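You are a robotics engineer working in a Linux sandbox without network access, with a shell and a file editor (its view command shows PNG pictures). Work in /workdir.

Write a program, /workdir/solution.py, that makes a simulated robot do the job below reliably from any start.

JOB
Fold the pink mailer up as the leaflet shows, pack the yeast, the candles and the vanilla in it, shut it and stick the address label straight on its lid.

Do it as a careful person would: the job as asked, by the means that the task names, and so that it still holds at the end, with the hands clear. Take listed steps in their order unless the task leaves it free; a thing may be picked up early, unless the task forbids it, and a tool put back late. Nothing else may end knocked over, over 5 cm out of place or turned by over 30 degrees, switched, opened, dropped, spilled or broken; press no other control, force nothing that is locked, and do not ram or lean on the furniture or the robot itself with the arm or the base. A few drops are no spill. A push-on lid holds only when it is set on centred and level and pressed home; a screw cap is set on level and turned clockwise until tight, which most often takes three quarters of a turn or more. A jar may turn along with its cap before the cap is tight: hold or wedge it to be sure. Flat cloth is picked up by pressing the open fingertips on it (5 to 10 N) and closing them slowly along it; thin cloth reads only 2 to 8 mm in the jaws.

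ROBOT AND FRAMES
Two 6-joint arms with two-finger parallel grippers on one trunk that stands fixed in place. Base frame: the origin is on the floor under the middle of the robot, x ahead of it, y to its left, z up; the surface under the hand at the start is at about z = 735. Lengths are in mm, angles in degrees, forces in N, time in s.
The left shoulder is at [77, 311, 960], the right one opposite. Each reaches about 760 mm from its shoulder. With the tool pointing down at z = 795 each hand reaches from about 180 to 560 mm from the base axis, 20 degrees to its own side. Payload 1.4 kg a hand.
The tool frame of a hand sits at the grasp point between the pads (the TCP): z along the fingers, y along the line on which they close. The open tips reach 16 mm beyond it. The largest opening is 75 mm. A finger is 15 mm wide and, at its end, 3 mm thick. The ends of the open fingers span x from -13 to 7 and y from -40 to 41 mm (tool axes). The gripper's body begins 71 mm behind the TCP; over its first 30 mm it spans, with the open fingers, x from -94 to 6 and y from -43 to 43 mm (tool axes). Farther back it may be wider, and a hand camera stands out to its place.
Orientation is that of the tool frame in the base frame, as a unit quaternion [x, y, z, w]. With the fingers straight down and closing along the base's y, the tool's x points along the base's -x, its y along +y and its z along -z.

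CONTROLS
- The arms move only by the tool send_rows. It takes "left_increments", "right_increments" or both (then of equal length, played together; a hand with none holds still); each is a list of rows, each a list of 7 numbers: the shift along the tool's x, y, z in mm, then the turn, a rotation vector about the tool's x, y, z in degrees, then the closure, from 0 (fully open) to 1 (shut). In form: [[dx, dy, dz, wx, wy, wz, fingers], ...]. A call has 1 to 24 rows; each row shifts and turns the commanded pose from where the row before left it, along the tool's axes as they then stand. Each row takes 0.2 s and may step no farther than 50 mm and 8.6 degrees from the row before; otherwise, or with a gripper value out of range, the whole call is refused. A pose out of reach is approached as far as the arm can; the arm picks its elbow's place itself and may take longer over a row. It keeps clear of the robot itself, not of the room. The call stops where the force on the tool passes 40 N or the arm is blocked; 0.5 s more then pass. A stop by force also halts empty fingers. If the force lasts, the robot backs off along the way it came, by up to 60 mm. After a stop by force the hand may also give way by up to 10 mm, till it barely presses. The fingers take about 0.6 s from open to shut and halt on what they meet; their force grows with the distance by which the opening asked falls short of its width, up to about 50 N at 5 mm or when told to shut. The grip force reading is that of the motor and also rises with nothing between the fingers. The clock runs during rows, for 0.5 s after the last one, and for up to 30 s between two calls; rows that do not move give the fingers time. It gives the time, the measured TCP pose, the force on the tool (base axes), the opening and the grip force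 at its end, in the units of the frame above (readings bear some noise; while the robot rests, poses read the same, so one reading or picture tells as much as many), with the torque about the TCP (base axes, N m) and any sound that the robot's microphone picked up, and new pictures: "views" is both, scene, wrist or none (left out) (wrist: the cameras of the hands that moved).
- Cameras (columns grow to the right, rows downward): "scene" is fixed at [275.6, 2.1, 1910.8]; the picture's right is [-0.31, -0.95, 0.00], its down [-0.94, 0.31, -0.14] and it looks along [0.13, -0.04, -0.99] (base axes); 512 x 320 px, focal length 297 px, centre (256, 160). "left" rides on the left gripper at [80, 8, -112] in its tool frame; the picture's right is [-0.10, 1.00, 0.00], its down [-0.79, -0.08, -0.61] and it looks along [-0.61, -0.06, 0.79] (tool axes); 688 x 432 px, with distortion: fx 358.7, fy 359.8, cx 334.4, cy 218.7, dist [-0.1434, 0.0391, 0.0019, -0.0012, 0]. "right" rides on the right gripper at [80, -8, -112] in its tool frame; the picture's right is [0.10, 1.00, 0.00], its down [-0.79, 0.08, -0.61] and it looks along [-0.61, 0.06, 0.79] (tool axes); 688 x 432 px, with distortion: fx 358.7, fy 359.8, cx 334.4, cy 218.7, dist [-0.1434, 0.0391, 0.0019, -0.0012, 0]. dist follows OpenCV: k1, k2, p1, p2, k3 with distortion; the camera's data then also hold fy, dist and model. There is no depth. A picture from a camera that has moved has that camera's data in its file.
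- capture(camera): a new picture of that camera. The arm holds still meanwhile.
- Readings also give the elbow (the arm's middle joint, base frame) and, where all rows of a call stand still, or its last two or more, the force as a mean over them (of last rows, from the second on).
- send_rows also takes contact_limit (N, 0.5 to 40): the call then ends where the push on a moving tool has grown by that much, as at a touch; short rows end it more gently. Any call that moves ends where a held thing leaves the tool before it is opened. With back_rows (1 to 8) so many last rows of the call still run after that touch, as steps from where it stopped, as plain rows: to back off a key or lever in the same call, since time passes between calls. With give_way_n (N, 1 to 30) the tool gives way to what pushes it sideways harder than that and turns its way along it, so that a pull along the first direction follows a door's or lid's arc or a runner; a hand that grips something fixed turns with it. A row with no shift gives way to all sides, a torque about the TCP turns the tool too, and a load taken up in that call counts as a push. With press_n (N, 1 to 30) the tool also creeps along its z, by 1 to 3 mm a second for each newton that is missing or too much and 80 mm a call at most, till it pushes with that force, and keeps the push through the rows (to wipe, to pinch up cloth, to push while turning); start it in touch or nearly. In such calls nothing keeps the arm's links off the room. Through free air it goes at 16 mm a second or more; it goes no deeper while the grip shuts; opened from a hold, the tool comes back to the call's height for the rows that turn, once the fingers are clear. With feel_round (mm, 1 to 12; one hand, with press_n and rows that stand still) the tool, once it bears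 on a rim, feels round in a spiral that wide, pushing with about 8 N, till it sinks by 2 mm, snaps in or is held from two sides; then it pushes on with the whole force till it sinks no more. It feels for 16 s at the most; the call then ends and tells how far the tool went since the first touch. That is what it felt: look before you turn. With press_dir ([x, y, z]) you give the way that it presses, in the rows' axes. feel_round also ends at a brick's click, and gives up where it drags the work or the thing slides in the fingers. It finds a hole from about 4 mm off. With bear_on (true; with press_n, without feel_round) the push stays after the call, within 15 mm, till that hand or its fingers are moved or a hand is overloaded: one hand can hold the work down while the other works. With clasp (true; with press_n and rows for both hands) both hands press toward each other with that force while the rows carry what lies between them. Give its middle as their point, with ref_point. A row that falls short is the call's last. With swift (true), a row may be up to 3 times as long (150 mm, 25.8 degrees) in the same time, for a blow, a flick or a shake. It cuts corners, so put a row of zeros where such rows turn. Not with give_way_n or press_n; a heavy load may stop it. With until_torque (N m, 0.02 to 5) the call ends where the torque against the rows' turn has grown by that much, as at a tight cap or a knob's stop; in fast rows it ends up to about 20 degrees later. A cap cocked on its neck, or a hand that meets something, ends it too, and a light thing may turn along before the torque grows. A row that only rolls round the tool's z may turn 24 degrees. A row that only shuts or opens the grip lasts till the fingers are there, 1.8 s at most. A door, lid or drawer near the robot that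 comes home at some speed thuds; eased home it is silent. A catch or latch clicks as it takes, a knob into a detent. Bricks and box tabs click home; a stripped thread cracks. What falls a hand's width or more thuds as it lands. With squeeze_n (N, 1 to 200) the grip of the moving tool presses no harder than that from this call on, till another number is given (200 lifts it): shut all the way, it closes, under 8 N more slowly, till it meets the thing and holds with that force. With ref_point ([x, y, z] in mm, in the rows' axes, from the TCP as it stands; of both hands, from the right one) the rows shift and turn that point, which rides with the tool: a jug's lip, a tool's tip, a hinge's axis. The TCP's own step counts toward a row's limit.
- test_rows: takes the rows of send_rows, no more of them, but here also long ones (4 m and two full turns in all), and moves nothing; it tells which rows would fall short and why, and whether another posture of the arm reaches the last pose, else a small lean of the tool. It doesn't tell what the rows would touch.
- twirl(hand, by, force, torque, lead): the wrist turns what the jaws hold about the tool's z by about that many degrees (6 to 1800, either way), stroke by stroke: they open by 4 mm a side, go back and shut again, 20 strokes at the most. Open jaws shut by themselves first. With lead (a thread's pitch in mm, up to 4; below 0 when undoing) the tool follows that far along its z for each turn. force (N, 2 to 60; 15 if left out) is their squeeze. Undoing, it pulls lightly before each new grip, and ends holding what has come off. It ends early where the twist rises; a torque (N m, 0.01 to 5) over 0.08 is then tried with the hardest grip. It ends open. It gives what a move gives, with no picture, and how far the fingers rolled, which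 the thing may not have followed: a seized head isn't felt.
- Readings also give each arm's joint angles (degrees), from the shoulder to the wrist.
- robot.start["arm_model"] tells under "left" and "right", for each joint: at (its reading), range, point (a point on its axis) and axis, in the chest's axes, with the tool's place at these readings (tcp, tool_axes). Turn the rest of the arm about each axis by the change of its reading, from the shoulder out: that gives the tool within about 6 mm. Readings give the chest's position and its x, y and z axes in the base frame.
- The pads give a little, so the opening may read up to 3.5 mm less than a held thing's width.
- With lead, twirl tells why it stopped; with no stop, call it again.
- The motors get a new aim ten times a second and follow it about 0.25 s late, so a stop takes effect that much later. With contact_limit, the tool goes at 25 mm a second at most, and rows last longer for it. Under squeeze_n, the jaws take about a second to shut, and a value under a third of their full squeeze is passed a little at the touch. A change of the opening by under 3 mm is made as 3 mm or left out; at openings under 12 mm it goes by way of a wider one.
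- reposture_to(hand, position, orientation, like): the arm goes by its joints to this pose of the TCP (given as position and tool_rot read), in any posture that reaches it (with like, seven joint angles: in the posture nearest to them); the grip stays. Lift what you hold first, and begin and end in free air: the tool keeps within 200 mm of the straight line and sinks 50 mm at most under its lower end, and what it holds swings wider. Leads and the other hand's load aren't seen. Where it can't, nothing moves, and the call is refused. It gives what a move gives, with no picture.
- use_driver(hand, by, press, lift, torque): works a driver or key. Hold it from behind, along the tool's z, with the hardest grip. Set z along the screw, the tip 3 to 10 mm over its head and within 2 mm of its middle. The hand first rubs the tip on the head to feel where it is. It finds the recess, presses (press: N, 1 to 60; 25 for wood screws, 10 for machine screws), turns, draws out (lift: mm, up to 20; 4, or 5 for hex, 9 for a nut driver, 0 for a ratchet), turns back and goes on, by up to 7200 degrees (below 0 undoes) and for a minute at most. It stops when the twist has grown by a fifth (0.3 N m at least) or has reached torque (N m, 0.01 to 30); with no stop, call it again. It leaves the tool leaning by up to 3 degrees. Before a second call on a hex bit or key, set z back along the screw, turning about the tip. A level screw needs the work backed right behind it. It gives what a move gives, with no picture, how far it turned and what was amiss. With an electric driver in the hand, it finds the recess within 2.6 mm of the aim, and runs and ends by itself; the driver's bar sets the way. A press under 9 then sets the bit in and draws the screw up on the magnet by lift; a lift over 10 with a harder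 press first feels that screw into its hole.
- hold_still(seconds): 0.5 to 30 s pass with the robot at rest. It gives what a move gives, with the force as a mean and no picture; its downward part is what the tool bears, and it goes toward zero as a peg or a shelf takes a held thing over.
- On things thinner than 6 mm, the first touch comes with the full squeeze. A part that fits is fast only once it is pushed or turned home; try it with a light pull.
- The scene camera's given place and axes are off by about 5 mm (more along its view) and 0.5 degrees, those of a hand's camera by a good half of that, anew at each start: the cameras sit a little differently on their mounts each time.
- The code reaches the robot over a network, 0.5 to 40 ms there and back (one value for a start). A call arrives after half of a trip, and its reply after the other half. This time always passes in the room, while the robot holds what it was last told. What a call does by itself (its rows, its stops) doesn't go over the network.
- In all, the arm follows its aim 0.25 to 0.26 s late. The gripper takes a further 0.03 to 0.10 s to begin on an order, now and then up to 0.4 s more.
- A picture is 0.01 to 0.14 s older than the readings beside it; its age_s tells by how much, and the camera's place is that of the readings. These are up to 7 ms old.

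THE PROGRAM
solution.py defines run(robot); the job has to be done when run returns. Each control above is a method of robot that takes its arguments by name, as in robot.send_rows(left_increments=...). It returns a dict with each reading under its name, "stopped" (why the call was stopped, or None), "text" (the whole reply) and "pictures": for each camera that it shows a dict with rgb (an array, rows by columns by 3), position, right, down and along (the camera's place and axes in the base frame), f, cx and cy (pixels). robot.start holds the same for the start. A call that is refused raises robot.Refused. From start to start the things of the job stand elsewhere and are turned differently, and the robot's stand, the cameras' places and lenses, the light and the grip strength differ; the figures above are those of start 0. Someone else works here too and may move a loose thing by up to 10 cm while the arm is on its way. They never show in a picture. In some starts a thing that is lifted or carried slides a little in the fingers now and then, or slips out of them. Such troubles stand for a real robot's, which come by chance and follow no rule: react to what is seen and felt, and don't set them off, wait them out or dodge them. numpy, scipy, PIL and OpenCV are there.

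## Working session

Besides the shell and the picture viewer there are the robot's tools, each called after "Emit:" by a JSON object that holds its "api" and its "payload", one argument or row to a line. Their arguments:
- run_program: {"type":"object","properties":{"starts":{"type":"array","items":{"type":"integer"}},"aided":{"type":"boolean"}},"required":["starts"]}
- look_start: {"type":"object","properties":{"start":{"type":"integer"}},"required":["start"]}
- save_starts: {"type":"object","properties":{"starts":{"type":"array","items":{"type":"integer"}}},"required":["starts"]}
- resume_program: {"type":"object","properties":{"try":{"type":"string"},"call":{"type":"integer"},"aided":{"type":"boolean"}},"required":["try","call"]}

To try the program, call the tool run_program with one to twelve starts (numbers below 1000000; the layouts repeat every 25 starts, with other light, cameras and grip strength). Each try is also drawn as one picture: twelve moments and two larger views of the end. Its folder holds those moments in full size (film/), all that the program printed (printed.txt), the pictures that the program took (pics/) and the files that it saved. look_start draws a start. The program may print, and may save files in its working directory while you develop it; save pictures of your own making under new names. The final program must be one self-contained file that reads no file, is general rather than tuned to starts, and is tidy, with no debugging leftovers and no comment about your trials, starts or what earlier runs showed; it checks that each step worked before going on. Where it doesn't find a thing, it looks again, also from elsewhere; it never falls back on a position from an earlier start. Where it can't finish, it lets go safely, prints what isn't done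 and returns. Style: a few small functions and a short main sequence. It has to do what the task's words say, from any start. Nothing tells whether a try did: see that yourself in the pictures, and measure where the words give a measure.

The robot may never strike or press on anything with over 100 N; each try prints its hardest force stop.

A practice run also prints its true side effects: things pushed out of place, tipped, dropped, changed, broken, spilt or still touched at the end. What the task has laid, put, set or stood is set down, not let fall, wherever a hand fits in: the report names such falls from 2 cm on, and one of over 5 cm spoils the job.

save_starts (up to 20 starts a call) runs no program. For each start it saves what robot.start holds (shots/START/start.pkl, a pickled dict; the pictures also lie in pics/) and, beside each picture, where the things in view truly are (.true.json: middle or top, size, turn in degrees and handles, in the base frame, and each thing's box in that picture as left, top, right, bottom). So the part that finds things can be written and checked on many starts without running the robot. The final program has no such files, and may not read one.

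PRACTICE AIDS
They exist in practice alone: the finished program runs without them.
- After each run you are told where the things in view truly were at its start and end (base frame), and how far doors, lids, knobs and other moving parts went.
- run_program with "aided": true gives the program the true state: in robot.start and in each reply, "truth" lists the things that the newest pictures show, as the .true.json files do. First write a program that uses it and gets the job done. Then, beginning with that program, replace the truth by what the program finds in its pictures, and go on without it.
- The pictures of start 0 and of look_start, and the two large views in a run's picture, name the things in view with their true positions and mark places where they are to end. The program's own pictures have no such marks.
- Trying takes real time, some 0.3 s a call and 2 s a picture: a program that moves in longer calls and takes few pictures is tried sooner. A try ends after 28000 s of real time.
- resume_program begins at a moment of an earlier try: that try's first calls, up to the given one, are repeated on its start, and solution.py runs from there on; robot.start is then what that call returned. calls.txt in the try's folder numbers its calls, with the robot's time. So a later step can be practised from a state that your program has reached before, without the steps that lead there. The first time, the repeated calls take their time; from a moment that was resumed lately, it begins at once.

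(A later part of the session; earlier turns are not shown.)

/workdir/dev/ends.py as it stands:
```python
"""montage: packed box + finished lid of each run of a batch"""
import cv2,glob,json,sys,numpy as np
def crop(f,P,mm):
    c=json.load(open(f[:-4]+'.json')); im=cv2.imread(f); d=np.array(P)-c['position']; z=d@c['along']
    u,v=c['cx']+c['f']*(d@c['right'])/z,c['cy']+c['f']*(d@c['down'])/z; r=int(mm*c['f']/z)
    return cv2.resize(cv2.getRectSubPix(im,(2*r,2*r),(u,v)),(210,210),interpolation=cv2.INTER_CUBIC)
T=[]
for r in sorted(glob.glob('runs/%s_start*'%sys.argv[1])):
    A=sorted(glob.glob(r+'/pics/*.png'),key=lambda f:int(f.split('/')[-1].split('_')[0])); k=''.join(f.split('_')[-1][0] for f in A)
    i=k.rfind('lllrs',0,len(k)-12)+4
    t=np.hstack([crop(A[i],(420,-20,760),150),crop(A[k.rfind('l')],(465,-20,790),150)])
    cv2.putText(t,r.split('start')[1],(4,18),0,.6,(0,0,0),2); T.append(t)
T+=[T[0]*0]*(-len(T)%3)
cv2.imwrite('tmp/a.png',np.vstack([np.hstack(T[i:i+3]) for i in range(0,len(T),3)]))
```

Emit:
{"api": "run_program", "payload": {
  "starts": [271,225,226,229,230,232,234,236,237,239,240,242]
}}

```text
start 271: the program ran to its end; ended at 1731 s after 1148 calls; force stops 0; side effects: none; picture: runs/115_start271/film.png
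truly, at the start (base frame, mm): pink mailer middle [421.0, -56.0, 736.0], turned -98.0 degrees; yeast middle [366.0, 287.0, 745.0], turned -111.0 degrees; pink mailer inside top [425.0, -57.0, 738.0], turned -98.0 degrees; candles middle [562.0, 166.0, 744.0], turned -168.0 degrees; vanilla middle [502.0, 378.0, 744.0], turned 163.0 degrees; address label middle [392.0, -428.0, 810.0], turned -68.0 degrees; label feeder middle [429.0, -413.0, 772.0], turned -68.0 degrees; pink mailer left front ear middle [344.0, 78.0, 736.0], turned to -0.0 degrees (shut 90.0, open 0.0); pink mailer left inner wall middle [449.0, 150.0, 736.0], turned to 0.0 degrees (shut 90.0, open 0.0); pink mailer left wall top middle [444.0, 113.0, 736.0], turned to 0.0 degrees (shut 90.0, open 0.0); pink mailer left outer wall middle [439.0, 76.0, 736.0], turned to 0.0 degrees (shut 90.0, open 0.0); pink mailer right inner wall middle [393.0, -262.0, 736.0], turned to 0.0 degrees (shut 90.0, open 0.0); pink mailer front wall middle [326.0, -43.0, 736.0], turned to 0.0 degrees (shut 90.0, open 0.0); pink mailer right wall top middle [398.0, -225.0, 736.0], turned to 0.0 degrees (shut 90.0, open 0.0); pink mailer left back ear middle [531.0, 53.0, 736.0], turned to 0.0 degrees (shut 90.0, open 0.0); pink mailer right front ear middle [310.0, -165.0, 736.0], turned to -0.0 degrees (shut 90.0, open 0.0)
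truly, at the end (base frame, mm): address label middle [464.0, 10.0, 805.0], turned -69.0 degrees; label feeder middle [429.0, -413.0, 772.0], turned -68.0 degrees
truly, parts that move: pink mailer left front ear turns from 90 (shut) to 0 (open) degrees: -0 at the start, -17.2 to 154.7 on the way, 89.6 at the end; pink mailer left inner wall turns from 90 (shut) to 0 (open) degrees: 0 at the start, 0 to 136.5 on the way, 90.4 at the end; pink mailer left wall top turns from 90 (shut) to 0 (open) degrees: 0 at the start, -0.1 to 91.9 on the way, 89 at the end; pink mailer left outer wall turns from 90 (shut) to 0 (open) degrees: 0 at the start, 0 to 90.5 on the way, 89.6 at the end; pink mailer right inner wall turns from 90 (shut) to 0 (open) degrees: 0 at the start, 0 to 137.2 on the way, 88.2 at the end; pink mailer front wall turns from 90 (shut) to 0 (open) degrees: 0 at the start, 0 to 142.7 on the way, 89.3 at the end; pink mailer right wall top turns from 90 (shut) to 0 (open) degrees: 0 at the start, -0.1 to 92.6 on the way, 91.2 at the end; pink mailer left back ear turns from 90 (shut) to 0 (open) degrees: 0 at the start, -1.4 to 152.7 on the way, 89.6 at the end
A move failed (the back wall slipped out of the fingers); going on.
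A move failed (the back wall slipped out of the fingers); going on.
A move failed (the left hand fell short); going on.
A move failed (the left hand fell short); going on.
A move failed (the left hand fell short); going on.
The mailer is folded, packed, shut and labelled.

start 225: the program ran to its end; ended at 1483 s after 957 calls; force stops 0; side effects: none; picture: runs/115_start225/film.png
truly, at the start (base frame, mm): pink mailer middle [450.0, -136.0, 736.0], turned -52.0 degrees; yeast middle [465.0, 204.0, 745.0], turned 171.0 degrees; pink mailer inside top [454.0, -133.0, 738.0], turned -52.0 degrees; candles middle [534.0, 195.0, 744.0], turned -178.0 degrees; vanilla middle [336.0, 235.0, 744.0], turned 178.0 degrees; address label middle [385.0, -446.0, 810.0], turned -125.0 degrees; pink mailer front wall middle [375.0, -195.0, 736.0], turned to 0.0 degrees (shut 90.0, open 0.0); pink mailer left front ear middle [300.0, -97.0, 736.0], turned to -0.0 degrees (shut 90.0, open 0.0); pink mailer left outer wall middle [369.0, -31.0, 736.0], turned to 0.0 degrees (shut 90.0, open 0.0); pink mailer right front ear middle [451.0, -291.0, 736.0], turned to -0.0 degrees (shut 90.0, open 0.0); pink mailer left wall top middle [345.0, -1.0, 736.0], turned to 0.0 degrees (shut 90.0, open 0.0); pink mailer back wall middle [526.0, -77.0, 736.0], turned to -0.0 degrees (shut 90.0, open 0.0); pink mailer right outer wall middle [532.0, -241.0, 736.0], turned to 0.0 degrees (shut 90.0, open 0.0); pink mailer left inner wall middle [322.0, 28.0, 736.0], turned to 0.0 degrees (shut 90.0, open 0.0); pink mailer left back ear middle [450.0, 19.0, 736.0], turned to 0.0 degrees (shut 90.0, open 0.0); pink mailer right wall top middle [555.0, -270.0,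 736.0], turned to 0.0 degrees (shut 90.0, open 0.0)
truly, at the end (base frame, mm): pink mailer middle [468.0, -30.0, 736.0], turned -66.0 degrees; address label middle [475.0, -48.0, 805.0], turned -67.0 degrees; label feeder middle [418.0, -470.0, 772.0], turned -125.0 degrees
truly, parts that move: pink mailer front wall turns from 90 (shut) to 0 (open) degrees: 0 at the start, 0 to 143.6 on the way, 89.3 at the end; pink mailer left front ear turns from 90 (shut) to 0 (open) degrees: -0 at the start, -19.8 to 154.4 on the way, 89.5 at the end; pink mailer left outer wall turns from 90 (shut) to 0 (open) degrees: 0 at the start, 0 to 90.4 on the way, 89.6 at the end; pink mailer right front ear turns from 90 (shut) to 0 (open) degrees: -0 at the start, -19.8 to 155.1 on the way, 89.5 at the end; pink mailer left wall top turns from 90 (shut) to 0 (open) degrees: 0 at the start, 0 to 91.8 on the way, 89.3 at the end; pink mailer back wall turns from 90 (shut) to 0 (open) degrees: -0 at the start, -0 to 111.6 on the way, 91.1 at the end; pink mailer right outer wall turns from 90 (shut) to 0 (open) degrees: 0 at the start, -1.5 to 90.5 on the way, 89.6 at the end; pink mailer left inner wall turns from 90 (shut) to 0 (open) degrees: 0 at the start, 0 to 136.4 on the way, 90.1 at the end
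The mailer is folded, packed, shut and labelled.

start 226: the program ran to its end; ended at 1432 s after 934 calls; force stops 0; side effects: none; picture: runs/115_start226/film.png
truly, at the start (base frame, mm): pink mailer middle [391.0, -69.0, 736.0], turned -83.0 degrees; yeast middle [578.0, 170.0, 745.0], turned 99.0 degrees; pink mailer inside top [395.0, -68.0, 738.0], turned -83.0 degrees; candles middle [449.0, 262.0, 744.0], turned 11.0 degrees; vanilla middle [396.0, 413.0, 744.0], turned -90.0 degrees; address label middle [490.0, -453.0, 810.0], turned -80.0 degrees; pink mailer right outer wall middle [407.0, -201.0, 736.0], turned to 0.0 degrees (shut 90.0, open 0.0); pink mailer right front ear middle [311.0, -202.0, 736.0], turned to -0.0 degrees (shut 90.0, open 0.0); pink mailer right wall top middle [411.0, -239.0, 736.0], turned to 0.0 degrees (shut 90.0, open 0.0); pink mailer left inner wall middle [367.0, 138.0, 736.0], turned to 0.0 degrees (shut 90.0, open 0.0); pink mailer front wall middle [296.0, -80.0, 736.0], turned to 0.0 degrees (shut 90.0, open 0.0); pink mailer right inner wall middle [415.0, -276.0, 736.0], turned to 0.0 degrees (shut 90.0, open 0.0); pink mailer left wall top middle [372.0, 101.0, 736.0], turned to 0.0 degrees (shut 90.0, open 0.0); pink mailer right back ear middle [500.0, -180.0, 736.0], turned to 0.0 degrees (shut 90.0, open 0.0); pink mailer left outer wall middle [376.0, 63.0, 736.0], turned to 0.0 degrees (shut 90.0, open 0.0); pink mailer back wall middle [487.0, -58.0, 736.0], turned to -0.0 degrees (shut 90.0, open 0.0)
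truly, at the end (base frame, mm): pink mailer middle [478.0, -18.0, 736.0], turned -64.0 degrees; address label middle [492.0, -36.0, 805.0], turned -65.0 degrees; label feeder middle [530.0, -446.0, 772.0], turned -80.0 degrees
truly, parts that move: pink mailer right outer wall turns from 90 (shut) to 0 (open) degrees: 0 at the start, -1.4 to 90.5 on the way, 89.6 at the end; pink mailer right front ear turns from 90 (shut) to 0 (open) degrees: -0 at the start, -14 to 155 on the way, 89.5 at the end; pink mailer right wall top turns from 90 (shut) to 0 (open) degrees: 0 at the start, 0 to 93 on the way, 91.7 at the end; pink mailer left inner wall turns from 90 (shut) to 0 (open) degrees: 0 at the start, 0 to 136.2 on the way, 89.7 at the end; pink mailer front wall turns from 90 (shut) to 0 (open) degrees: 0 at the start, 0 to 141.7 on the way, 89.3 at the end; pink mailer right inner wall turns from 90 (shut) to 0 (open) degrees: 0 at the start, 0 to 136.6 on the way, 87.7 at the end; pink mailer left wall top turns from 90 (shut) to 0 (open) degrees: 0 at the start, 0 to 92.4 on the way, 89.7 at the end; pink mailer right back ear turns from 90 (shut) to 0 (open) degrees: 0 at the start, -1.4 to 156.5 on the way, 89.6 at the end
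The mailer is folded, packed, shut and labelled.

start 229: the program ran to its end; ended at 1487 s after 975 calls; force stops 0; side effects: none; picture: runs/115_start229/film.png
truly, at the start (base frame, mm): pink mailer middle [399.0, -134.0, 736.0], turned -99.0 degrees; yeast middle [363.0, 223.0, 745.0], turned 1.0 degrees; pink mailer inside top [403.0, -135.0, 738.0], turned -99.0 degrees; candles middle [603.0, 79.0, 744.0], turned 158.0 degrees; vanilla middle [546.0, 172.0, 744.0], turned -99.0 degrees; address label middle [614.0, -447.0, 810.0], turned -73.0 degrees; pink mailer front wall middle [305.0, -119.0, 736.0], turned to 0.0 degrees (shut 90.0, open 0.0); pink mailer right front ear middle [286.0, -240.0, 736.0], turned to 0.0 degrees (shut 90.0, open 0.0); pink mailer right outer wall middle [378.0, -266.0, 736.0], turned to 0.0 degrees (shut 90.0, open 0.0); pink mailer right wall top middle [372.0, -303.0, 736.0], turned to 0.0 degrees (shut 90.0, open 0.0); pink mailer left front ear middle [325.0, 2.0, 736.0], turned to 0.0 degrees (shut 90.0, open 0.0); pink mailer right inner wall middle [366.0, -340.0, 736.0], turned to 0.0 degrees (shut 90.0, open 0.0); pink mailer back wall middle [494.0, -150.0, 736.0], turned to -0.0 degrees (shut 90.0, open 0.0); pink mailer left outer wall middle [420.0, -3.0, 736.0], turned to 0.0 degrees (shut 90.0, open 0.0); pink mailer right back ear middle [473.0, -270.0, 736.0], turned to 0.0 degrees (shut 90.0, open 0.0); pink mailer left wall top middle [426.0, 34.0, 736.0], turned to 0.0 degrees (shut 90.0, open 0.0)
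truly, at the end (base frame, mm): pink mailer middle [457.0, -6.0, 736.0], turned -69.0 degrees; address label middle [471.0, -26.0, 805.0], turned -70.0 degrees
truly, parts that move: pink mailer front wall turns from 90 (shut) to 0 (open) degrees: 0 at the start, 0 to 146.4 on the way, 89.3 at the end; pink mailer right front ear turns from 90 (shut) to 0 (open) degrees: 0 at the start, -27.6 to 154.4 on the way, 89.5 at the end; pink mailer right outer wall turns from 90 (shut) to 0 (open) degrees: 0 at the start, -1.3 to 90.5 on the way, 89.6 at the end; pink mailer right wall top turns from 90 (shut) to 0 (open) degrees: 0 at the start, -0.2 to 92.7 on the way, 91.4 at the end; pink mailer left front ear turns from 90 (shut) to 0 (open) degrees: 0 at the start, -27.6 to 154.5 on the way, 89.5 at the end; pink mailer right inner wall turns from 90 (shut) to 0 (open) degrees: 0 at the start, 0 to 137.3 on the way, 88 at the end; pink mailer back wall turns from 90 (shut) to 0 (open) degrees: -0 at the start, -0 to 110.1 on the way, 91.1 at the end; pink mailer left outer wall turns from 90 (shut) to 0 (open) degrees: 0 at the start, 0 to 90.5 on the way, 89.6 at the end
The mailer is folded, packed, shut and labelled.

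start 230: the program ran to its end; ended at 1433 s after 931 calls; force stops 0; side effects: none; picture: runs/115_start230/film.png
truly, at the start (base frame, mm): pink mailer middle [363.0, -24.0, 736.0], turned -100.0 degrees; yeast middle [548.0, 262.0, 745.0], turned 13.0 degrees; pink mailer inside top [367.0, -25.0, 738.0], turned -100.0 degrees; candles middle [566.0, 140.0, 744.0], turned 83.0 degrees; vanilla middle [385.0, 369.0, 744.0], turned 170.0 degrees; address label middle [566.0, -453.0, 810.0], turned -100.0 degrees; pink mailer right outer wall middle [341.0, -155.0, 736.0], turned to 0.0 degrees (shut 90.0, open 0.0); pink mailer right front ear middle [249.0, -129.0, 736.0], turned to -0.0 degrees (shut 90.0, open 0.0); pink mailer right wall top middle [334.0, -193.0, 736.0], turned to 0.0 degrees (shut 90.0, open 0.0); pink mailer right inner wall middle [328.0, -229.0, 736.0], turned to 0.0 degrees (shut 90.0, open 0.0); pink mailer front wall middle [269.0, -8.0, 736.0], turned to 0.0 degrees (shut 90.0, open 0.0); pink mailer right back ear middle [436.0, -161.0, 736.0], turned to 0.0 degrees (shut 90.0, open 0.0); pink mailer back wall middle [458.0, -41.0, 736.0], turned to -0.0 degrees (shut 90.0, open 0.0); pink mailer right lid wing middle [532.0, -168.0, 736.0], turned to 0.0 degrees (shut 90.0, open 0.0); pink mailer left front ear middle [291.0, 113.0, 736.0], turned to -0.0 degrees (shut 90.0, open 0.0); pink mailer left outer wall middle [386.0, 107.0, 736.0], turned to 0.0 degrees (shut 90.0, open 0.0)
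truly, at the end (base frame, mm): pink mailer middle [468.0, -26.0, 736.0], turned -64.0 degrees; address label middle [478.0, -44.0, 805.0], turned -64.0 degrees
truly, parts that move: pink mailer right outer wall turns from 90 (shut) to 0 (open) degrees: 0 at the start, -1.4 to 90.5 on the way, 89.6 at the end; pink mailer right front ear turns from 90 (shut) to 0 (open) degrees: -0 at the start, -25.6 to 154.2 on the way, 89.5 at the end; pink mailer right wall top turns from 90 (shut) to 0 (open) degrees: 0 at the start, 0 to 93.4 on the way, 92.4 at the end; pink mailer right inner wall turns from 90 (shut) to 0 (open) degrees: 0 at the start, 0 to 136.3 on the way, 87 at the end; pink mailer front wall turns from 90 (shut) to 0 (open) degrees: 0 at the start, 0 to 145.7 on the way, 89.3 at the end; pink mailer right back ear turns from 90 (shut) to 0 (open) degrees: 0 at the start, -1.4 to 156.3 on the way, 89.6 at the end; pink mailer back wall turns from 90 (shut) to 0 (open) degrees: -0 at the start, -0 to 111.4 on the way, 91.1 at the end; pink mailer right lid wing turns from 90 (shut) to 0 (open) degrees: 0 at the start, 0 to 158.6 on the way, 89.2 at the end
The mailer is folded, packed, shut and labelled.

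start 232: the program ran to its end; ended at 1469 s after 934 calls; force stops 0; side effects: none; picture: runs/115_start232/film.png
truly, at the start (base frame, mm): pink mailer middle [452.0, -126.0, 736.0], turned -113.0 degrees; yeast middle [469.0, 168.0, 745.0], turned -178.0 degrees; pink mailer inside top [456.0, -127.0, 738.0], turned -113.0 degrees; candles middle [558.0, 294.0, 744.0], turned 99.0 degrees; vanilla middle [409.0, 275.0, 744.0], turned -66.0 degrees; address label middle [447.0, -478.0, 810.0], turned -94.0 degrees; pink mailer right front ear middle [318.0, -202.0, 736.0], turned to -0.0 degrees (shut 90.0, open 0.0); pink mailer right outer wall middle [401.0, -248.0, 736.0], turned to 0.0 degrees (shut 90.0, open 0.0); pink mailer right wall top middle [386.0, -283.0, 736.0], turned to 0.0 degrees (shut 90.0, open 0.0); pink mailer front wall middle [364.0, -89.0, 736.0], turned to 0.0 degrees (shut 90.0, open 0.0); pink mailer right inner wall middle [372.0, -318.0, 736.0], turned to 0.0 degrees (shut 90.0, open 0.0); pink mailer right back ear middle [492.0, -275.0, 736.0], turned to 0.0 degrees (shut 90.0, open 0.0); pink mailer back wall middle [541.0, -163.0, 736.0], turned to -0.0 degrees (shut 90.0, open 0.0); pink mailer left front ear middle [412.0, 24.0, 736.0], turned to -0.0 degrees (shut 90.0, open 0.0); pink mailer left outer wall middle [504.0, -3.0, 736.0], turned to 0.0 degrees (shut 90.0, open 0.0); pink mailer right lid wing middle [585.0, -304.0, 736.0], turned to 0.0 degrees (shut 90.0, open 0.0)
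truly, at the end (base frame, mm): pink mailer middle [461.0, -34.0, 736.0], turned -71.0 degrees; address label middle [472.0, -56.0, 805.0], turned -72.0 degrees; label feeder middle [488.0, -480.0, 772.0], turned -94.0 degrees
truly, parts that move: pink mailer right front ear turns from 90 (shut) to 0 (open) degrees: -0 at the start, -27.9 to 155.3 on the way, 89.5 at the end; pink mailer right outer wall turns from 90 (shut) to 0 (open) degrees: 0 at the start, -1 to 90.5 on the way, 89.6 at the end; pink mailer right wall top turns from 90 (shut) to 0 (open) degrees: 0 at the start, -0.2 to 92.7 on the way, 91.5 at the end; pink mailer front wall turns from 90 (shut) to 0 (open) degrees: 0 at the start, 0 to 146.8 on the way, 89.3 at the end; pink mailer right inner wall turns from 90 (shut) to 0 (open) degrees: 0 at the start, 0 to 136.7 on the way, 87.9 at the end; pink mailer right back ear turns from 90 (shut) to 0 (open) degrees: 0 at the start, -1.4 to 155.9 on the way, 89.6 at the end; pink mailer back wall turns from 90 (shut) to 0 (open) degrees: -0 at the start, -0 to 111.4 on the way, 91.1 at the end; pink mailer left front ear turns from 90 (shut) to 0 (open) degrees: -0 at the start, -27.9 to 154.1 on the way, 89.5 at the end
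The mailer is folded, packed, shut and labelled.

start 234: the program ran to its end; ended at 1473 s after 954 calls; force stops 0; side effects: none; picture: runs/115_start234/film.png
truly, at the start (base frame, mm): pink mailer middle [382.0, -182.0, 736.0], turned -76.0 degrees; yeast middle [300.0, 159.0, 745.0], turned -30.0 degrees; pink mailer inside top [386.0, -181.0, 738.0], turned -76.0 degrees; candles middle [451.0, 85.0, 744.0], turned -122.0 degrees; vanilla middle [473.0, 313.0, 744.0], turned -58.0 degrees; address label middle [469.0, -546.0, 810.0], turned -69.0 degrees; pink mailer front wall middle [290.0, -206.0, 736.0], turned to 0.0 degrees (shut 90.0, open 0.0); pink mailer right front ear middle [321.0, -324.0, 736.0], turned to -0.0 degrees (shut 90.0, open 0.0); pink mailer right outer wall middle [415.0, -311.0, 736.0], turned to 0.0 degrees (shut 90.0, open 0.0); pink mailer right wall top middle [424.0, -348.0, 736.0], turned to 0.0 degrees (shut 90.0, open 0.0); pink mailer left front ear middle [261.0, -87.0, 736.0], turned to -0.0 degrees (shut 90.0, open 0.0); pink mailer back wall middle [476.0, -159.0, 736.0], turned to -0.0 degrees (shut 90.0, open 0.0); pink mailer left outer wall middle [350.0, -53.0, 736.0], turned to 0.0 degrees (shut 90.0, open 0.0); pink mailer right back ear middle [504.0, -278.0, 736.0], turned to 0.0 degrees (shut 90.0, open 0.0); pink mailer right inner wall middle [434.0, -384.0, 736.0], turned to 0.0 degrees (shut 90.0, open 0.0); pink mailer left wall top middle [340.0, -17.0, 736.0], turned to 0.0 degrees (shut 90.0, open 0.0)
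truly, at the end (base frame, mm): pink mailer middle [477.0, -29.0, 736.0], turned -61.0 degrees; address label middle [486.0, -50.0, 805.0], turned -62.0 degrees; label feeder middle [507.0, -532.0, 772.0], turned -69.0 degrees
truly, parts that move: pink mailer front wall turns from 90 (shut) to 0 (open) degrees: 0 at the start, 0 to 146.2 on the way, 89.3 at the end; pink mailer right front ear turns from 90 (shut) to 0 (open) degrees: -0 at the start, -27.1 to 154.6 on the way, 89.5 at the end; pink mailer right outer wall turns from 90 (shut) to 0 (open) degrees: 0 at the start, -1 to 90.5 on the way, 89.6 at the end; pink mailer right wall top turns from 90 (shut) to 0 (open) degrees: 0 at the start, 0 to 92.6 on the way, 91.5 at the end; pink mailer left front ear turns from 90 (shut) to 0 (open) degrees: -0 at the start, -27.1 to 153.5 on the way, 89.5 at the end; pink mailer back wall turns from 90 (shut) to 0 (open) degrees: -0 at the start, -0 to 95.2 on the way, 91 at the end; pink mailer left outer wall turns from 90 (shut) to 0 (open) degrees: 0 at the start, -0.5 to 90.4 on the way, 89.6 at the end; pink mailer right back ear turns from 90 (shut) to 0 (open) degrees: 0 at the start, -1.4 to 151.3 on the way, 89.6 at the end
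The mailer is folded, packed, shut and labelled.

start 236: the program ran to its end; ended at 1566 s after 1010 calls; force stops 0; side effects: none; picture: runs/115_start236/film.png
truly, at the start (base frame, mm): pink mailer middle [397.0, -89.0, 736.0], turned -116.0 degrees; yeast middle [420.0, 229.0, 745.0], turned 170.0 degrees; pink mailer inside top [401.0, -91.0, 738.0], turned -116.0 degrees; candles middle [587.0, 216.0, 744.0], turned 68.0 degrees; vanilla middle [386.0, 410.0, 744.0], turned -99.0 degrees; address label middle [536.0, -382.0, 810.0], turned -97.0 degrees; pink mailer left front ear middle [366.0, 63.0, 736.0], turned to -0.0 degrees (shut 90.0, open 0.0); pink mailer front wall middle [311.0, -47.0, 736.0], turned to 0.0 degrees (shut 90.0, open 0.0); pink mailer left wall top middle [472.0, 64.0, 736.0], turned to 0.0 degrees (shut 90.0, open 0.0); pink mailer left outer wall middle [456.0, 30.0, 736.0], turned to 0.0 degrees (shut 90.0, open 0.0); pink mailer right inner wall middle [305.0, -276.0, 736.0], turned to 0.0 degrees (shut 90.0, open 0.0); pink mailer left inner wall middle [489.0, 98.0, 736.0], turned to 0.0 degrees (shut 90.0, open 0.0); pink mailer right wall top middle [322.0, -242.0, 736.0], turned to 0.0 degrees (shut 90.0, open 0.0); pink mailer right outer wall middle [338.0, -208.0, 736.0], turned to 0.0 degrees (shut 90.0, open 0.0); pink mailer right back ear middle [428.0, -241.0, 736.0], turned to 0.0 degrees (shut 90.0, open 0.0); pink mailer left back ear middle [536.0, -21.0, 736.0], turned to 0.0 degrees (shut 90.0, open 0.0)
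truly, at the end (base frame, mm): address label middle [479.0, 10.0, 805.0], turned -62.0 degrees; label feeder middle [576.0, -387.0, 772.0], turned -97.0 degrees
truly, parts that move: pink mailer left front ear turns from 90 (shut) to 0 (open) degrees: -0 at the start, -22 to 154.2 on the way, 89.5 at the end; pink mailer front wall turns from 90 (shut) to 0 (open) degrees: 0 at the start, 0 to 144.4 on the way, 89.3 at the end; pink mailer left wall top turns from 90 (shut) to 0 (open) degrees: 0 at the start, -0.1 to 92.2 on the way, 90.1 at the end; pink mailer left outer wall turns from 90 (shut) to 0 (open) degrees: 0 at the start, -0.1 to 90.4 on the way, 89.6 at the end; pink mailer right inner wall turns from 90 (shut) to 0 (open) degrees: 0 at the start, 0 to 137 on the way, 88.6 at the end; pink mailer left inner wall turns from 90 (shut) to 0 (open) degrees: 0 at the start, 0 to 137.5 on the way, 89.3 at the end; pink mailer right wall top turns from 90 (shut) to 0 (open) degrees: 0 at the start, 0 to 92 on the way, 90.8 at the end; pink mailer right outer wall turns from 90 (shut) to 0 (open) degrees: 0 at the start, -2 to 90.5 on the way, 89.6 at the end
A move failed (the back wall slipped out of the fingers); going on.
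A move failed (the back wall slipped out of the fingers); going on.
The mailer is folded, packed, shut and labelled.

start 237: the program ran to its end; ended at 2025 s after 1156 calls; force stops 0; side effects: none; picture: runs/115_start237/film.png
truly, at the start (base frame, mm): pink mailer middle [447.0, -50.0, 736.0], turned 119.0 degrees; yeast middle [507.0, 299.0, 745.0], turned -166.0 degrees; pink mailer inside top [444.0, -52.0, 738.0], turned 119.0 degrees; candles middle [430.0, 240.0, 744.0], turned -8.0 degrees; vanilla middle [379.0, 360.0, 744.0], turned 115.0 degrees; address label middle [318.0, -480.0, 810.0], turned -104.0 degrees; pink mailer back wall middle [363.0, -97.0, 736.0], turned to -0.0 degrees (shut 90.0, open 0.0); pink mailer lid middle [280.0, -142.0, 736.0], turned to 0.0 degrees (shut 90.0, open 0.0); pink mailer right lid wing middle [225.0, -43.0, 736.0], turned to 0.0 degrees (shut 90.0, open 0.0); pink mailer right back ear middle [305.0, 12.0, 736.0], turned to 0.0 degrees (shut 90.0, open 0.0); pink mailer left lid wing middle [334.0, -241.0, 736.0], turned to 0.0 degrees (shut 90.0, open 0.0); pink mailer tuck flap middle [201.0, -186.0, 736.0], turned to -0.0 degrees (shut 90.0, open 0.0); pink mailer left back ear middle [423.0, -203.0, 736.0], turned to 0.0 degrees (shut 90.0, open 0.0); pink mailer right outer wall middle [383.0, 66.0, 736.0], turned to 0.0 degrees (shut 90.0, open 0.0); pink mailer right inner wall middle [347.0, 132.0, 736.0], turned to 0.0 degrees (shut 90.0, open 0.0); pink mailer right wall top middle [365.0, 100.0, 736.0], turned to 0.0 degrees (shut 90.0, open 0.0)
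truly, at the end (base frame, mm): pink mailer middle [462.0, -27.0, 736.0], turned -64.0 degrees; address label middle [476.0, -45.0, 805.0], turned -65.0 degrees; label feeder middle [357.0, -490.0, 772.0], turned -104.0 degrees
truly, parts that move: pink mailer back wall turns from 90 (shut) to 0 (open) degrees: -0 at the start, -0 to 112 on the way, 91 at the end; pink mailer lid turns from 90 (shut) to 0 (open) degrees: 0 at the start, -31.5 to 91.5 on the way, 91.2 at the end; pink mailer right lid wing turns from 90 (shut) to 0 (open) degrees: 0 at the start, 0 to 159.5 on the way, 89.2 at the end; pink mailer right back ear turns from 90 (shut) to 0 (open) degrees: 0 at the start, -1.4 to 155.4 on the way, 89.6 at the end; pink mailer left lid wing turns from 90 (shut) to 0 (open) degrees: 0 at the start, 0 to 160.7 on the way, 89.5 at the end; pink mailer tuck flap turns from 90 (shut) to 0 (open) degrees: -0 at the start, -2.1 to 117.1 on the way, 88.5 at the end; pink mailer left back ear turns from 90 (shut) to 0 (open) degrees: 0 at the start, -1.7 to 154.9 on the way, 89.6 at the end; pink mailer right outer wall turns from 90 (shut) to 0 (open) degrees: 0 at the start, -1.4 to 90.5 on the way, 89.6 at the end
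The mailer is folded, packed, shut and labelled.

start 239: the program ran to its end; ended at 1552 s after 997 calls; force stops 0; side effects: none; picture: runs/115_start239/film.png
truly, at the start (base frame, mm): pink mailer middle [420.0, -182.0, 736.0], turned -102.0 degrees; yeast middle [336.0, 168.0, 745.0], turned -173.0 degrees; pink mailer inside top [424.0, -183.0, 738.0], turned -102.0 degrees; candles middle [621.0, 150.0, 744.0], turned -17.0 degrees; vanilla middle [368.0, 313.0, 744.0], turned -98.0 degrees; address label middle [408.0, -504.0, 810.0], turned -72.0 degrees; pink mailer left front ear middle [352.0, -43.0, 736.0], turned to -0.0 degrees (shut 90.0, open 0.0); pink mailer right front ear middle [302.0, -283.0, 736.0], turned to -0.0 degrees (shut 90.0, open 0.0); pink mailer front wall middle [326.0, -163.0, 736.0], turned to 0.0 degrees (shut 90.0, open 0.0); pink mailer right outer wall middle [393.0, -313.0, 736.0], turned to 0.0 degrees (shut 90.0, open 0.0); pink mailer right wall top middle [385.0, -350.0, 736.0], turned to 0.0 degrees (shut 90.0, open 0.0); pink mailer left inner wall middle [462.0, 21.0, 736.0], turned to 0.0 degrees (shut 90.0, open 0.0); pink mailer left wall top middle [454.0, -15.0, 736.0], turned to 0.0 degrees (shut 90.0, open 0.0); pink mailer left outer wall middle [447.0, -52.0, 736.0], turned to 0.0 degrees (shut 90.0, open 0.0); pink mailer right inner wall middle [377.0, -386.0, 736.0], turned to 0.0 degrees (shut 90.0, open 0.0); pink mailer right back ear middle [487.0, -322.0, 736.0], turned to 0.0 degrees (shut 90.0, open 0.0)
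truly, at the end (base frame, mm): pink mailer middle [473.0, -28.0, 736.0], turned -65.0 degrees; address label middle [483.0, -47.0, 805.0], turned -66.0 degrees; label feeder middle [446.0, -492.0, 772.0], turned -72.0 degrees
truly, parts that move: pink mailer left front ear turns from 90 (shut) to 0 (open) degrees: -0 at the start, -27.9 to 154.9 on the way, 89.5 at the end; pink mailer right front ear turns from 90 (shut) to 0 (open) degrees: -0 at the start, -27.9 to 154.7 on the way, 89.5 at the end; pink mailer front wall turns from 90 (shut) to 0 (open) degrees: 0 at the start, 0 to 146.9 on the way, 89.3 at the end; pink mailer right outer wall turns from 90 (shut) to 0 (open) degrees: 0 at the start, -0.7 to 90.5 on the way, 89.6 at the end; pink mailer right wall top turns from 90 (shut) to 0 (open) degrees: 0 at the start, -0.3 to 92.9 on the way, 92.1 at the end; pink mailer left inner wall turns from 90 (shut) to 0 (open) degrees: 0 at the start, 0 to 137.8 on the way, 90.1 at the end; pink mailer left wall top turns from 90 (shut) to 0 (open) degrees: 0 at the start, -0.1 to 91.9 on the way, 89.3 at the end; pink mailer left outer wall turns from 90 (shut) to 0 (open) degrees: 0 at the start, 0 to 90.5 on the way, 89.6 at the end
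A move failed (the back wall slipped out of the fingers); going on.
The mailer is folded, packed, shut and labelled.

start 240: the program ran to its end; ended at 1474 s after 953 calls; force stops 2, the hardest at 41 N; side effects: none; picture: runs/115_start240/film.png
truly, at the start (base frame, mm): pink mailer middle [435.0, -192.0, 736.0], turned -109.0 degrees; yeast middle [372.0, 35.0, 745.0], turned 122.0 degrees; pink mailer inside top [439.0, -193.0, 738.0], turned -109.0 degrees; candles middle [534.0, 110.0, 744.0], turned -85.0 degrees; vanilla middle [481.0, 240.0, 744.0], turned 100.0 degrees; address label middle [518.0, -521.0, 810.0], turned -88.0 degrees; pink mailer right front ear middle [305.0, -276.0, 736.0], turned to -0.0 degrees (shut 90.0, open 0.0); pink mailer right outer wall middle [391.0, -318.0, 736.0], turned to 0.0 degrees (shut 90.0, open 0.0); pink mailer right wall top middle [378.0, -353.0, 736.0], turned to 0.0 degrees (shut 90.0, open 0.0); pink mailer right inner wall middle [366.0, -388.0, 736.0], turned to 0.0 degrees (shut 90.0, open 0.0); pink mailer left front ear middle [387.0, -45.0, 736.0], turned to -0.0 degrees (shut 90.0, open 0.0); pink mailer front wall middle [345.0, -160.0, 736.0], turned to 0.0 degrees (shut 90.0, open 0.0); pink mailer right back ear middle [484.0, -339.0, 736.0], turned to 0.0 degrees (shut 90.0, open 0.0); pink mailer left inner wall middle [504.0, 4.0, 736.0], turned to 0.0 degrees (shut 90.0, open 0.0); pink mailer left wall top middle [492.0, -31.0, 736.0], turned to 0.0 degrees (shut 90.0, open 0.0); pink mailer back wall middle [526.0, -224.0, 736.0], turned to -0.0 degrees (shut 90.0, open 0.0)
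truly, at the end (base frame, mm): pink mailer middle [442.0, -29.0, 736.0], turned -67.0 degrees; address label middle [461.0, -42.0, 805.0], turned -65.0 degrees; label feeder middle [559.0, -519.0, 772.0], turned -88.0 degrees
truly, parts that move: pink mailer right front ear turns from 90 (shut) to 0 (open) degrees: -0 at the start, -33.2 to 155.1 on the way, 89.5 at the end; pink mailer right outer wall turns from 90 (shut) to 0 (open) degrees: 0 at the start, -0.4 to 90.5 on the way, 89.6 at the end; pink mailer right wall top turns from 90 (shut) to 0 (open) degrees: 0 at the start, 0 to 93.5 on the way, 91.3 at the end; pink mailer right inner wall turns from 90 (shut) to 0 (open) degrees: 0 at the start, 0 to 138.2 on the way, 88.1 at the end; pink mailer left front ear turns from 90 (shut) to 0 (open) degrees: -0 at the start, -33.2 to 154.7 on the way, 89.5 at the end; pink mailer front wall turns from 90 (shut) to 0 (open) degrees: 0 at the start, 0 to 148.3 on the way, 89.3 at the end; pink mailer right back ear turns from 90 (shut) to 0 (open) degrees: 0 at the start, -1.4 to 154.1 on the way, 89.6 at the end; pink mailer left inner wall turns from 90 (shut) to 0 (open) degrees: 0 at the start, 0 to 137.4 on the way, 90.2 at the end
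A move failed (stopped in row 2 (right hand): the force on the tool passed its limit at 40 N (the readings are from after the stop); the commanded pose is now the measured one); going on.
A move failed (stopped in row 3 (right hand): the force on the tool passed its limit at 41 N (the readings are from after the stop); the commanded pose is now the measured one); going on.
The mailer is folded, packed, shut and labelled.

start 242: the program ran to its end; ended at 1404 s after 922 calls; force stops 0; side effects: none; picture: runs/115_start242/film.png
truly, at the start (base frame, mm): pink mailer middle [386.0, -38.0, 736.0], turned -91.0 degrees; yeast middle [507.0, 184.0, 745.0], turned 140.0 degrees; pink mailer inside top [390.0, -38.0, 738.0], turned -91.0 degrees; candles middle [479.0, 285.0, 744.0], turned 82.0 degrees; vanilla middle [474.0, 392.0, 744.0], turned 102.0 degrees; address label middle [432.0, -404.0, 810.0], turned -98.0 degrees; pink mailer right front ear middle [289.0, -159.0, 736.0], turned to -0.0 degrees (shut 90.0, open 0.0); pink mailer front wall middle [290.0, -37.0, 736.0], turned to 0.0 degrees (shut 90.0, open 0.0); pink mailer right outer wall middle [384.0, -171.0, 736.0], turned to 0.0 degrees (shut 90.0, open 0.0); pink mailer right wall top middle [383.0, -209.0, 736.0], turned to 0.0 degrees (shut 90.0, open 0.0); pink mailer right inner wall middle [383.0, -246.0, 736.0], turned to 0.0 degrees (shut 90.0, open 0.0); pink mailer right back ear middle [479.0, -162.0, 736.0], turned to 0.0 degrees (shut 90.0, open 0.0); pink mailer back wall middle [482.0, -40.0, 736.0], turned to -0.0 degrees (shut 90.0, open 0.0); pink mailer left front ear middle [293.0, 86.0, 736.0], turned to -0.0 degrees (shut 90.0, open 0.0);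 pink mailer left outer wall middle [388.0, 95.0, 736.0], turned to 0.0 degrees (shut 90.0, open 0.0); pink mailer left wall top middle [388.0, 133.0, 736.0], turned to 0.0 degrees (shut 90.0, open 0.0)
truly, at the end (base frame, mm): pink mailer middle [463.0, 16.0, 736.0], turned -66.0 degrees; address label middle [474.0, -4.0, 805.0], turned -67.0 degrees; label feeder middle [472.0, -409.0, 772.0], turned -98.0 degrees
truly, parts that move: pink mailer right front ear turns from 90 (shut) to 0 (open) degrees: -0 at the start, -22.6 to 154.6 on the way, 89.5 at the end; pink mailer front wall turns from 90 (shut) to 0 (open) degrees: 0 at the start, 0 to 144.6 on the way, 89.3 at the end; pink mailer right outer wall turns from 90 (shut) to 0 (open) degrees: 0 at the start, 0 to 90.5 on the way, 89.6 at the end; pink mailer right wall top turns from 90 (shut) to 0 (open) degrees: 0 at the start, 0 to 92.9 on the way, 91.5 at the end; pink mailer right inner wall turns from 90 (shut) to 0 (open) degrees: 0 at the start, 0 to 138 on the way, 87.9 at the end; pink mailer right back ear turns from 90 (shut) to 0 (open) degrees: 0 at the start, -1.7 to 153.6 on the way, 89.6 at the end; pink mailer back wall turns from 90 (shut) to 0 (open) degrees: -0 at the start, -0 to 111.5 on the way, 91.1 at the end; pink mailer left front ear turns from 90 (shut) to 0 (open) degrees: -0 at the start, -22.6 to 154.7 on the way, 89.5 at the end
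The mailer is folded, packed, shut and labelled.
```

```bash
cd /workdir; python3 dev/ends.py 115; ls runs/115_start240; grep -n -i "stopped" runs/115_start240/calls.txt | head
```

```text
calls.txt
film
film.png
pics
printed.txt
solution.py
```

View /workdir/tmp/a.png

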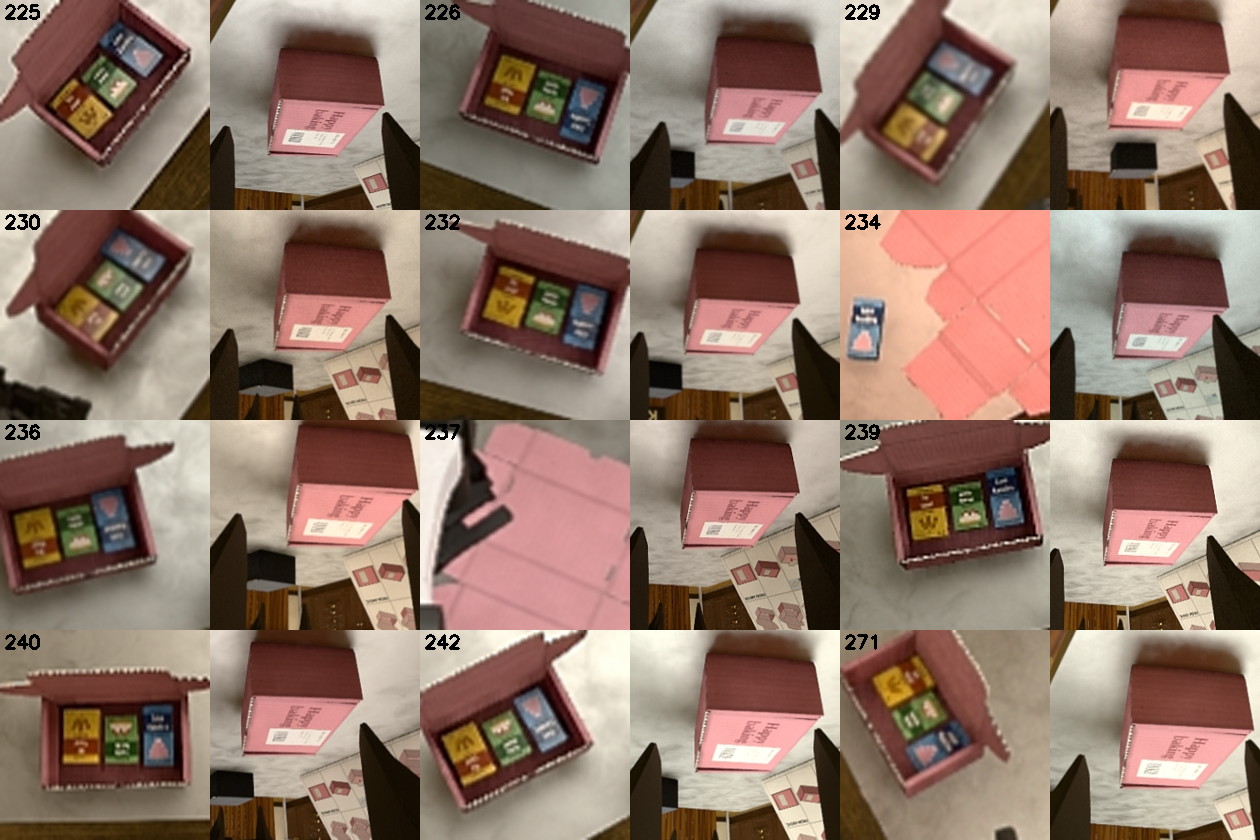

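```bash
cd /workdir && cat dev/ends.py; head -5 runs/115_start240/calls.txt; wc -l runs/115_start240/calls.txt; ls runs/115_start240/pics | grep png | wc -l; grep -n -iE "force|limit" runs/115_start240/calls.txt | head
```

```text
"""montage: packed box + finished lid of each run of a batch"""
import cv2,glob,json,sys,numpy as np
def crop(f,P,mm):
    c=json.load(open(f[:-4]+'.json')); im=cv2.imread(f); d=np.array(P)-c['position']; z=d@c['along']
    u,v=c['cx']+c['f']*(d@c['right'])/z,c['cy']+c['f']*(d@c['down'])/z; r=int(mm*c['f']/z)
    return cv2.resize(cv2.getRectSubPix(im,(2*r,2*r),(u,v)),(210,210),interpolation=cv2.INTER_CUBIC)
T=[]
for r in sorted(glob.glob('runs/%s_start*'%sys.argv[1])):
    A=sorted(glob.glob(r+'/pics/*.png'),key=lambda f:int(f.split('/')[-1].split('_')[0])); k=''.join(f.split('_')[-1][0] for f in A)
    i=k.rfind('lllrs',0,len(k)-12)+4
    t=np.hstack([crop(A[i],(420,-20,760),150),crop(A[k.rfind('l')],(465,-20,790),150)])
    cv2.putText(t,r.split('start')[1],(4,18),0,.6,(0,0,0),2); T.append(t)
T+=[T[0]*0]*(-len(T)%3)
cv2.imwrite('tmp/a.png',np.vstack([np.hstack(T[i:i+3]) for i in range(0,len(T),3)]))
1 3.4 s send_rows
2 5.5 s send_rows
3 5.5 s capture
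4 6.5 s send_rows
5 7.2 s send_rows
953 runs/115_start240/calls.txt
132
```

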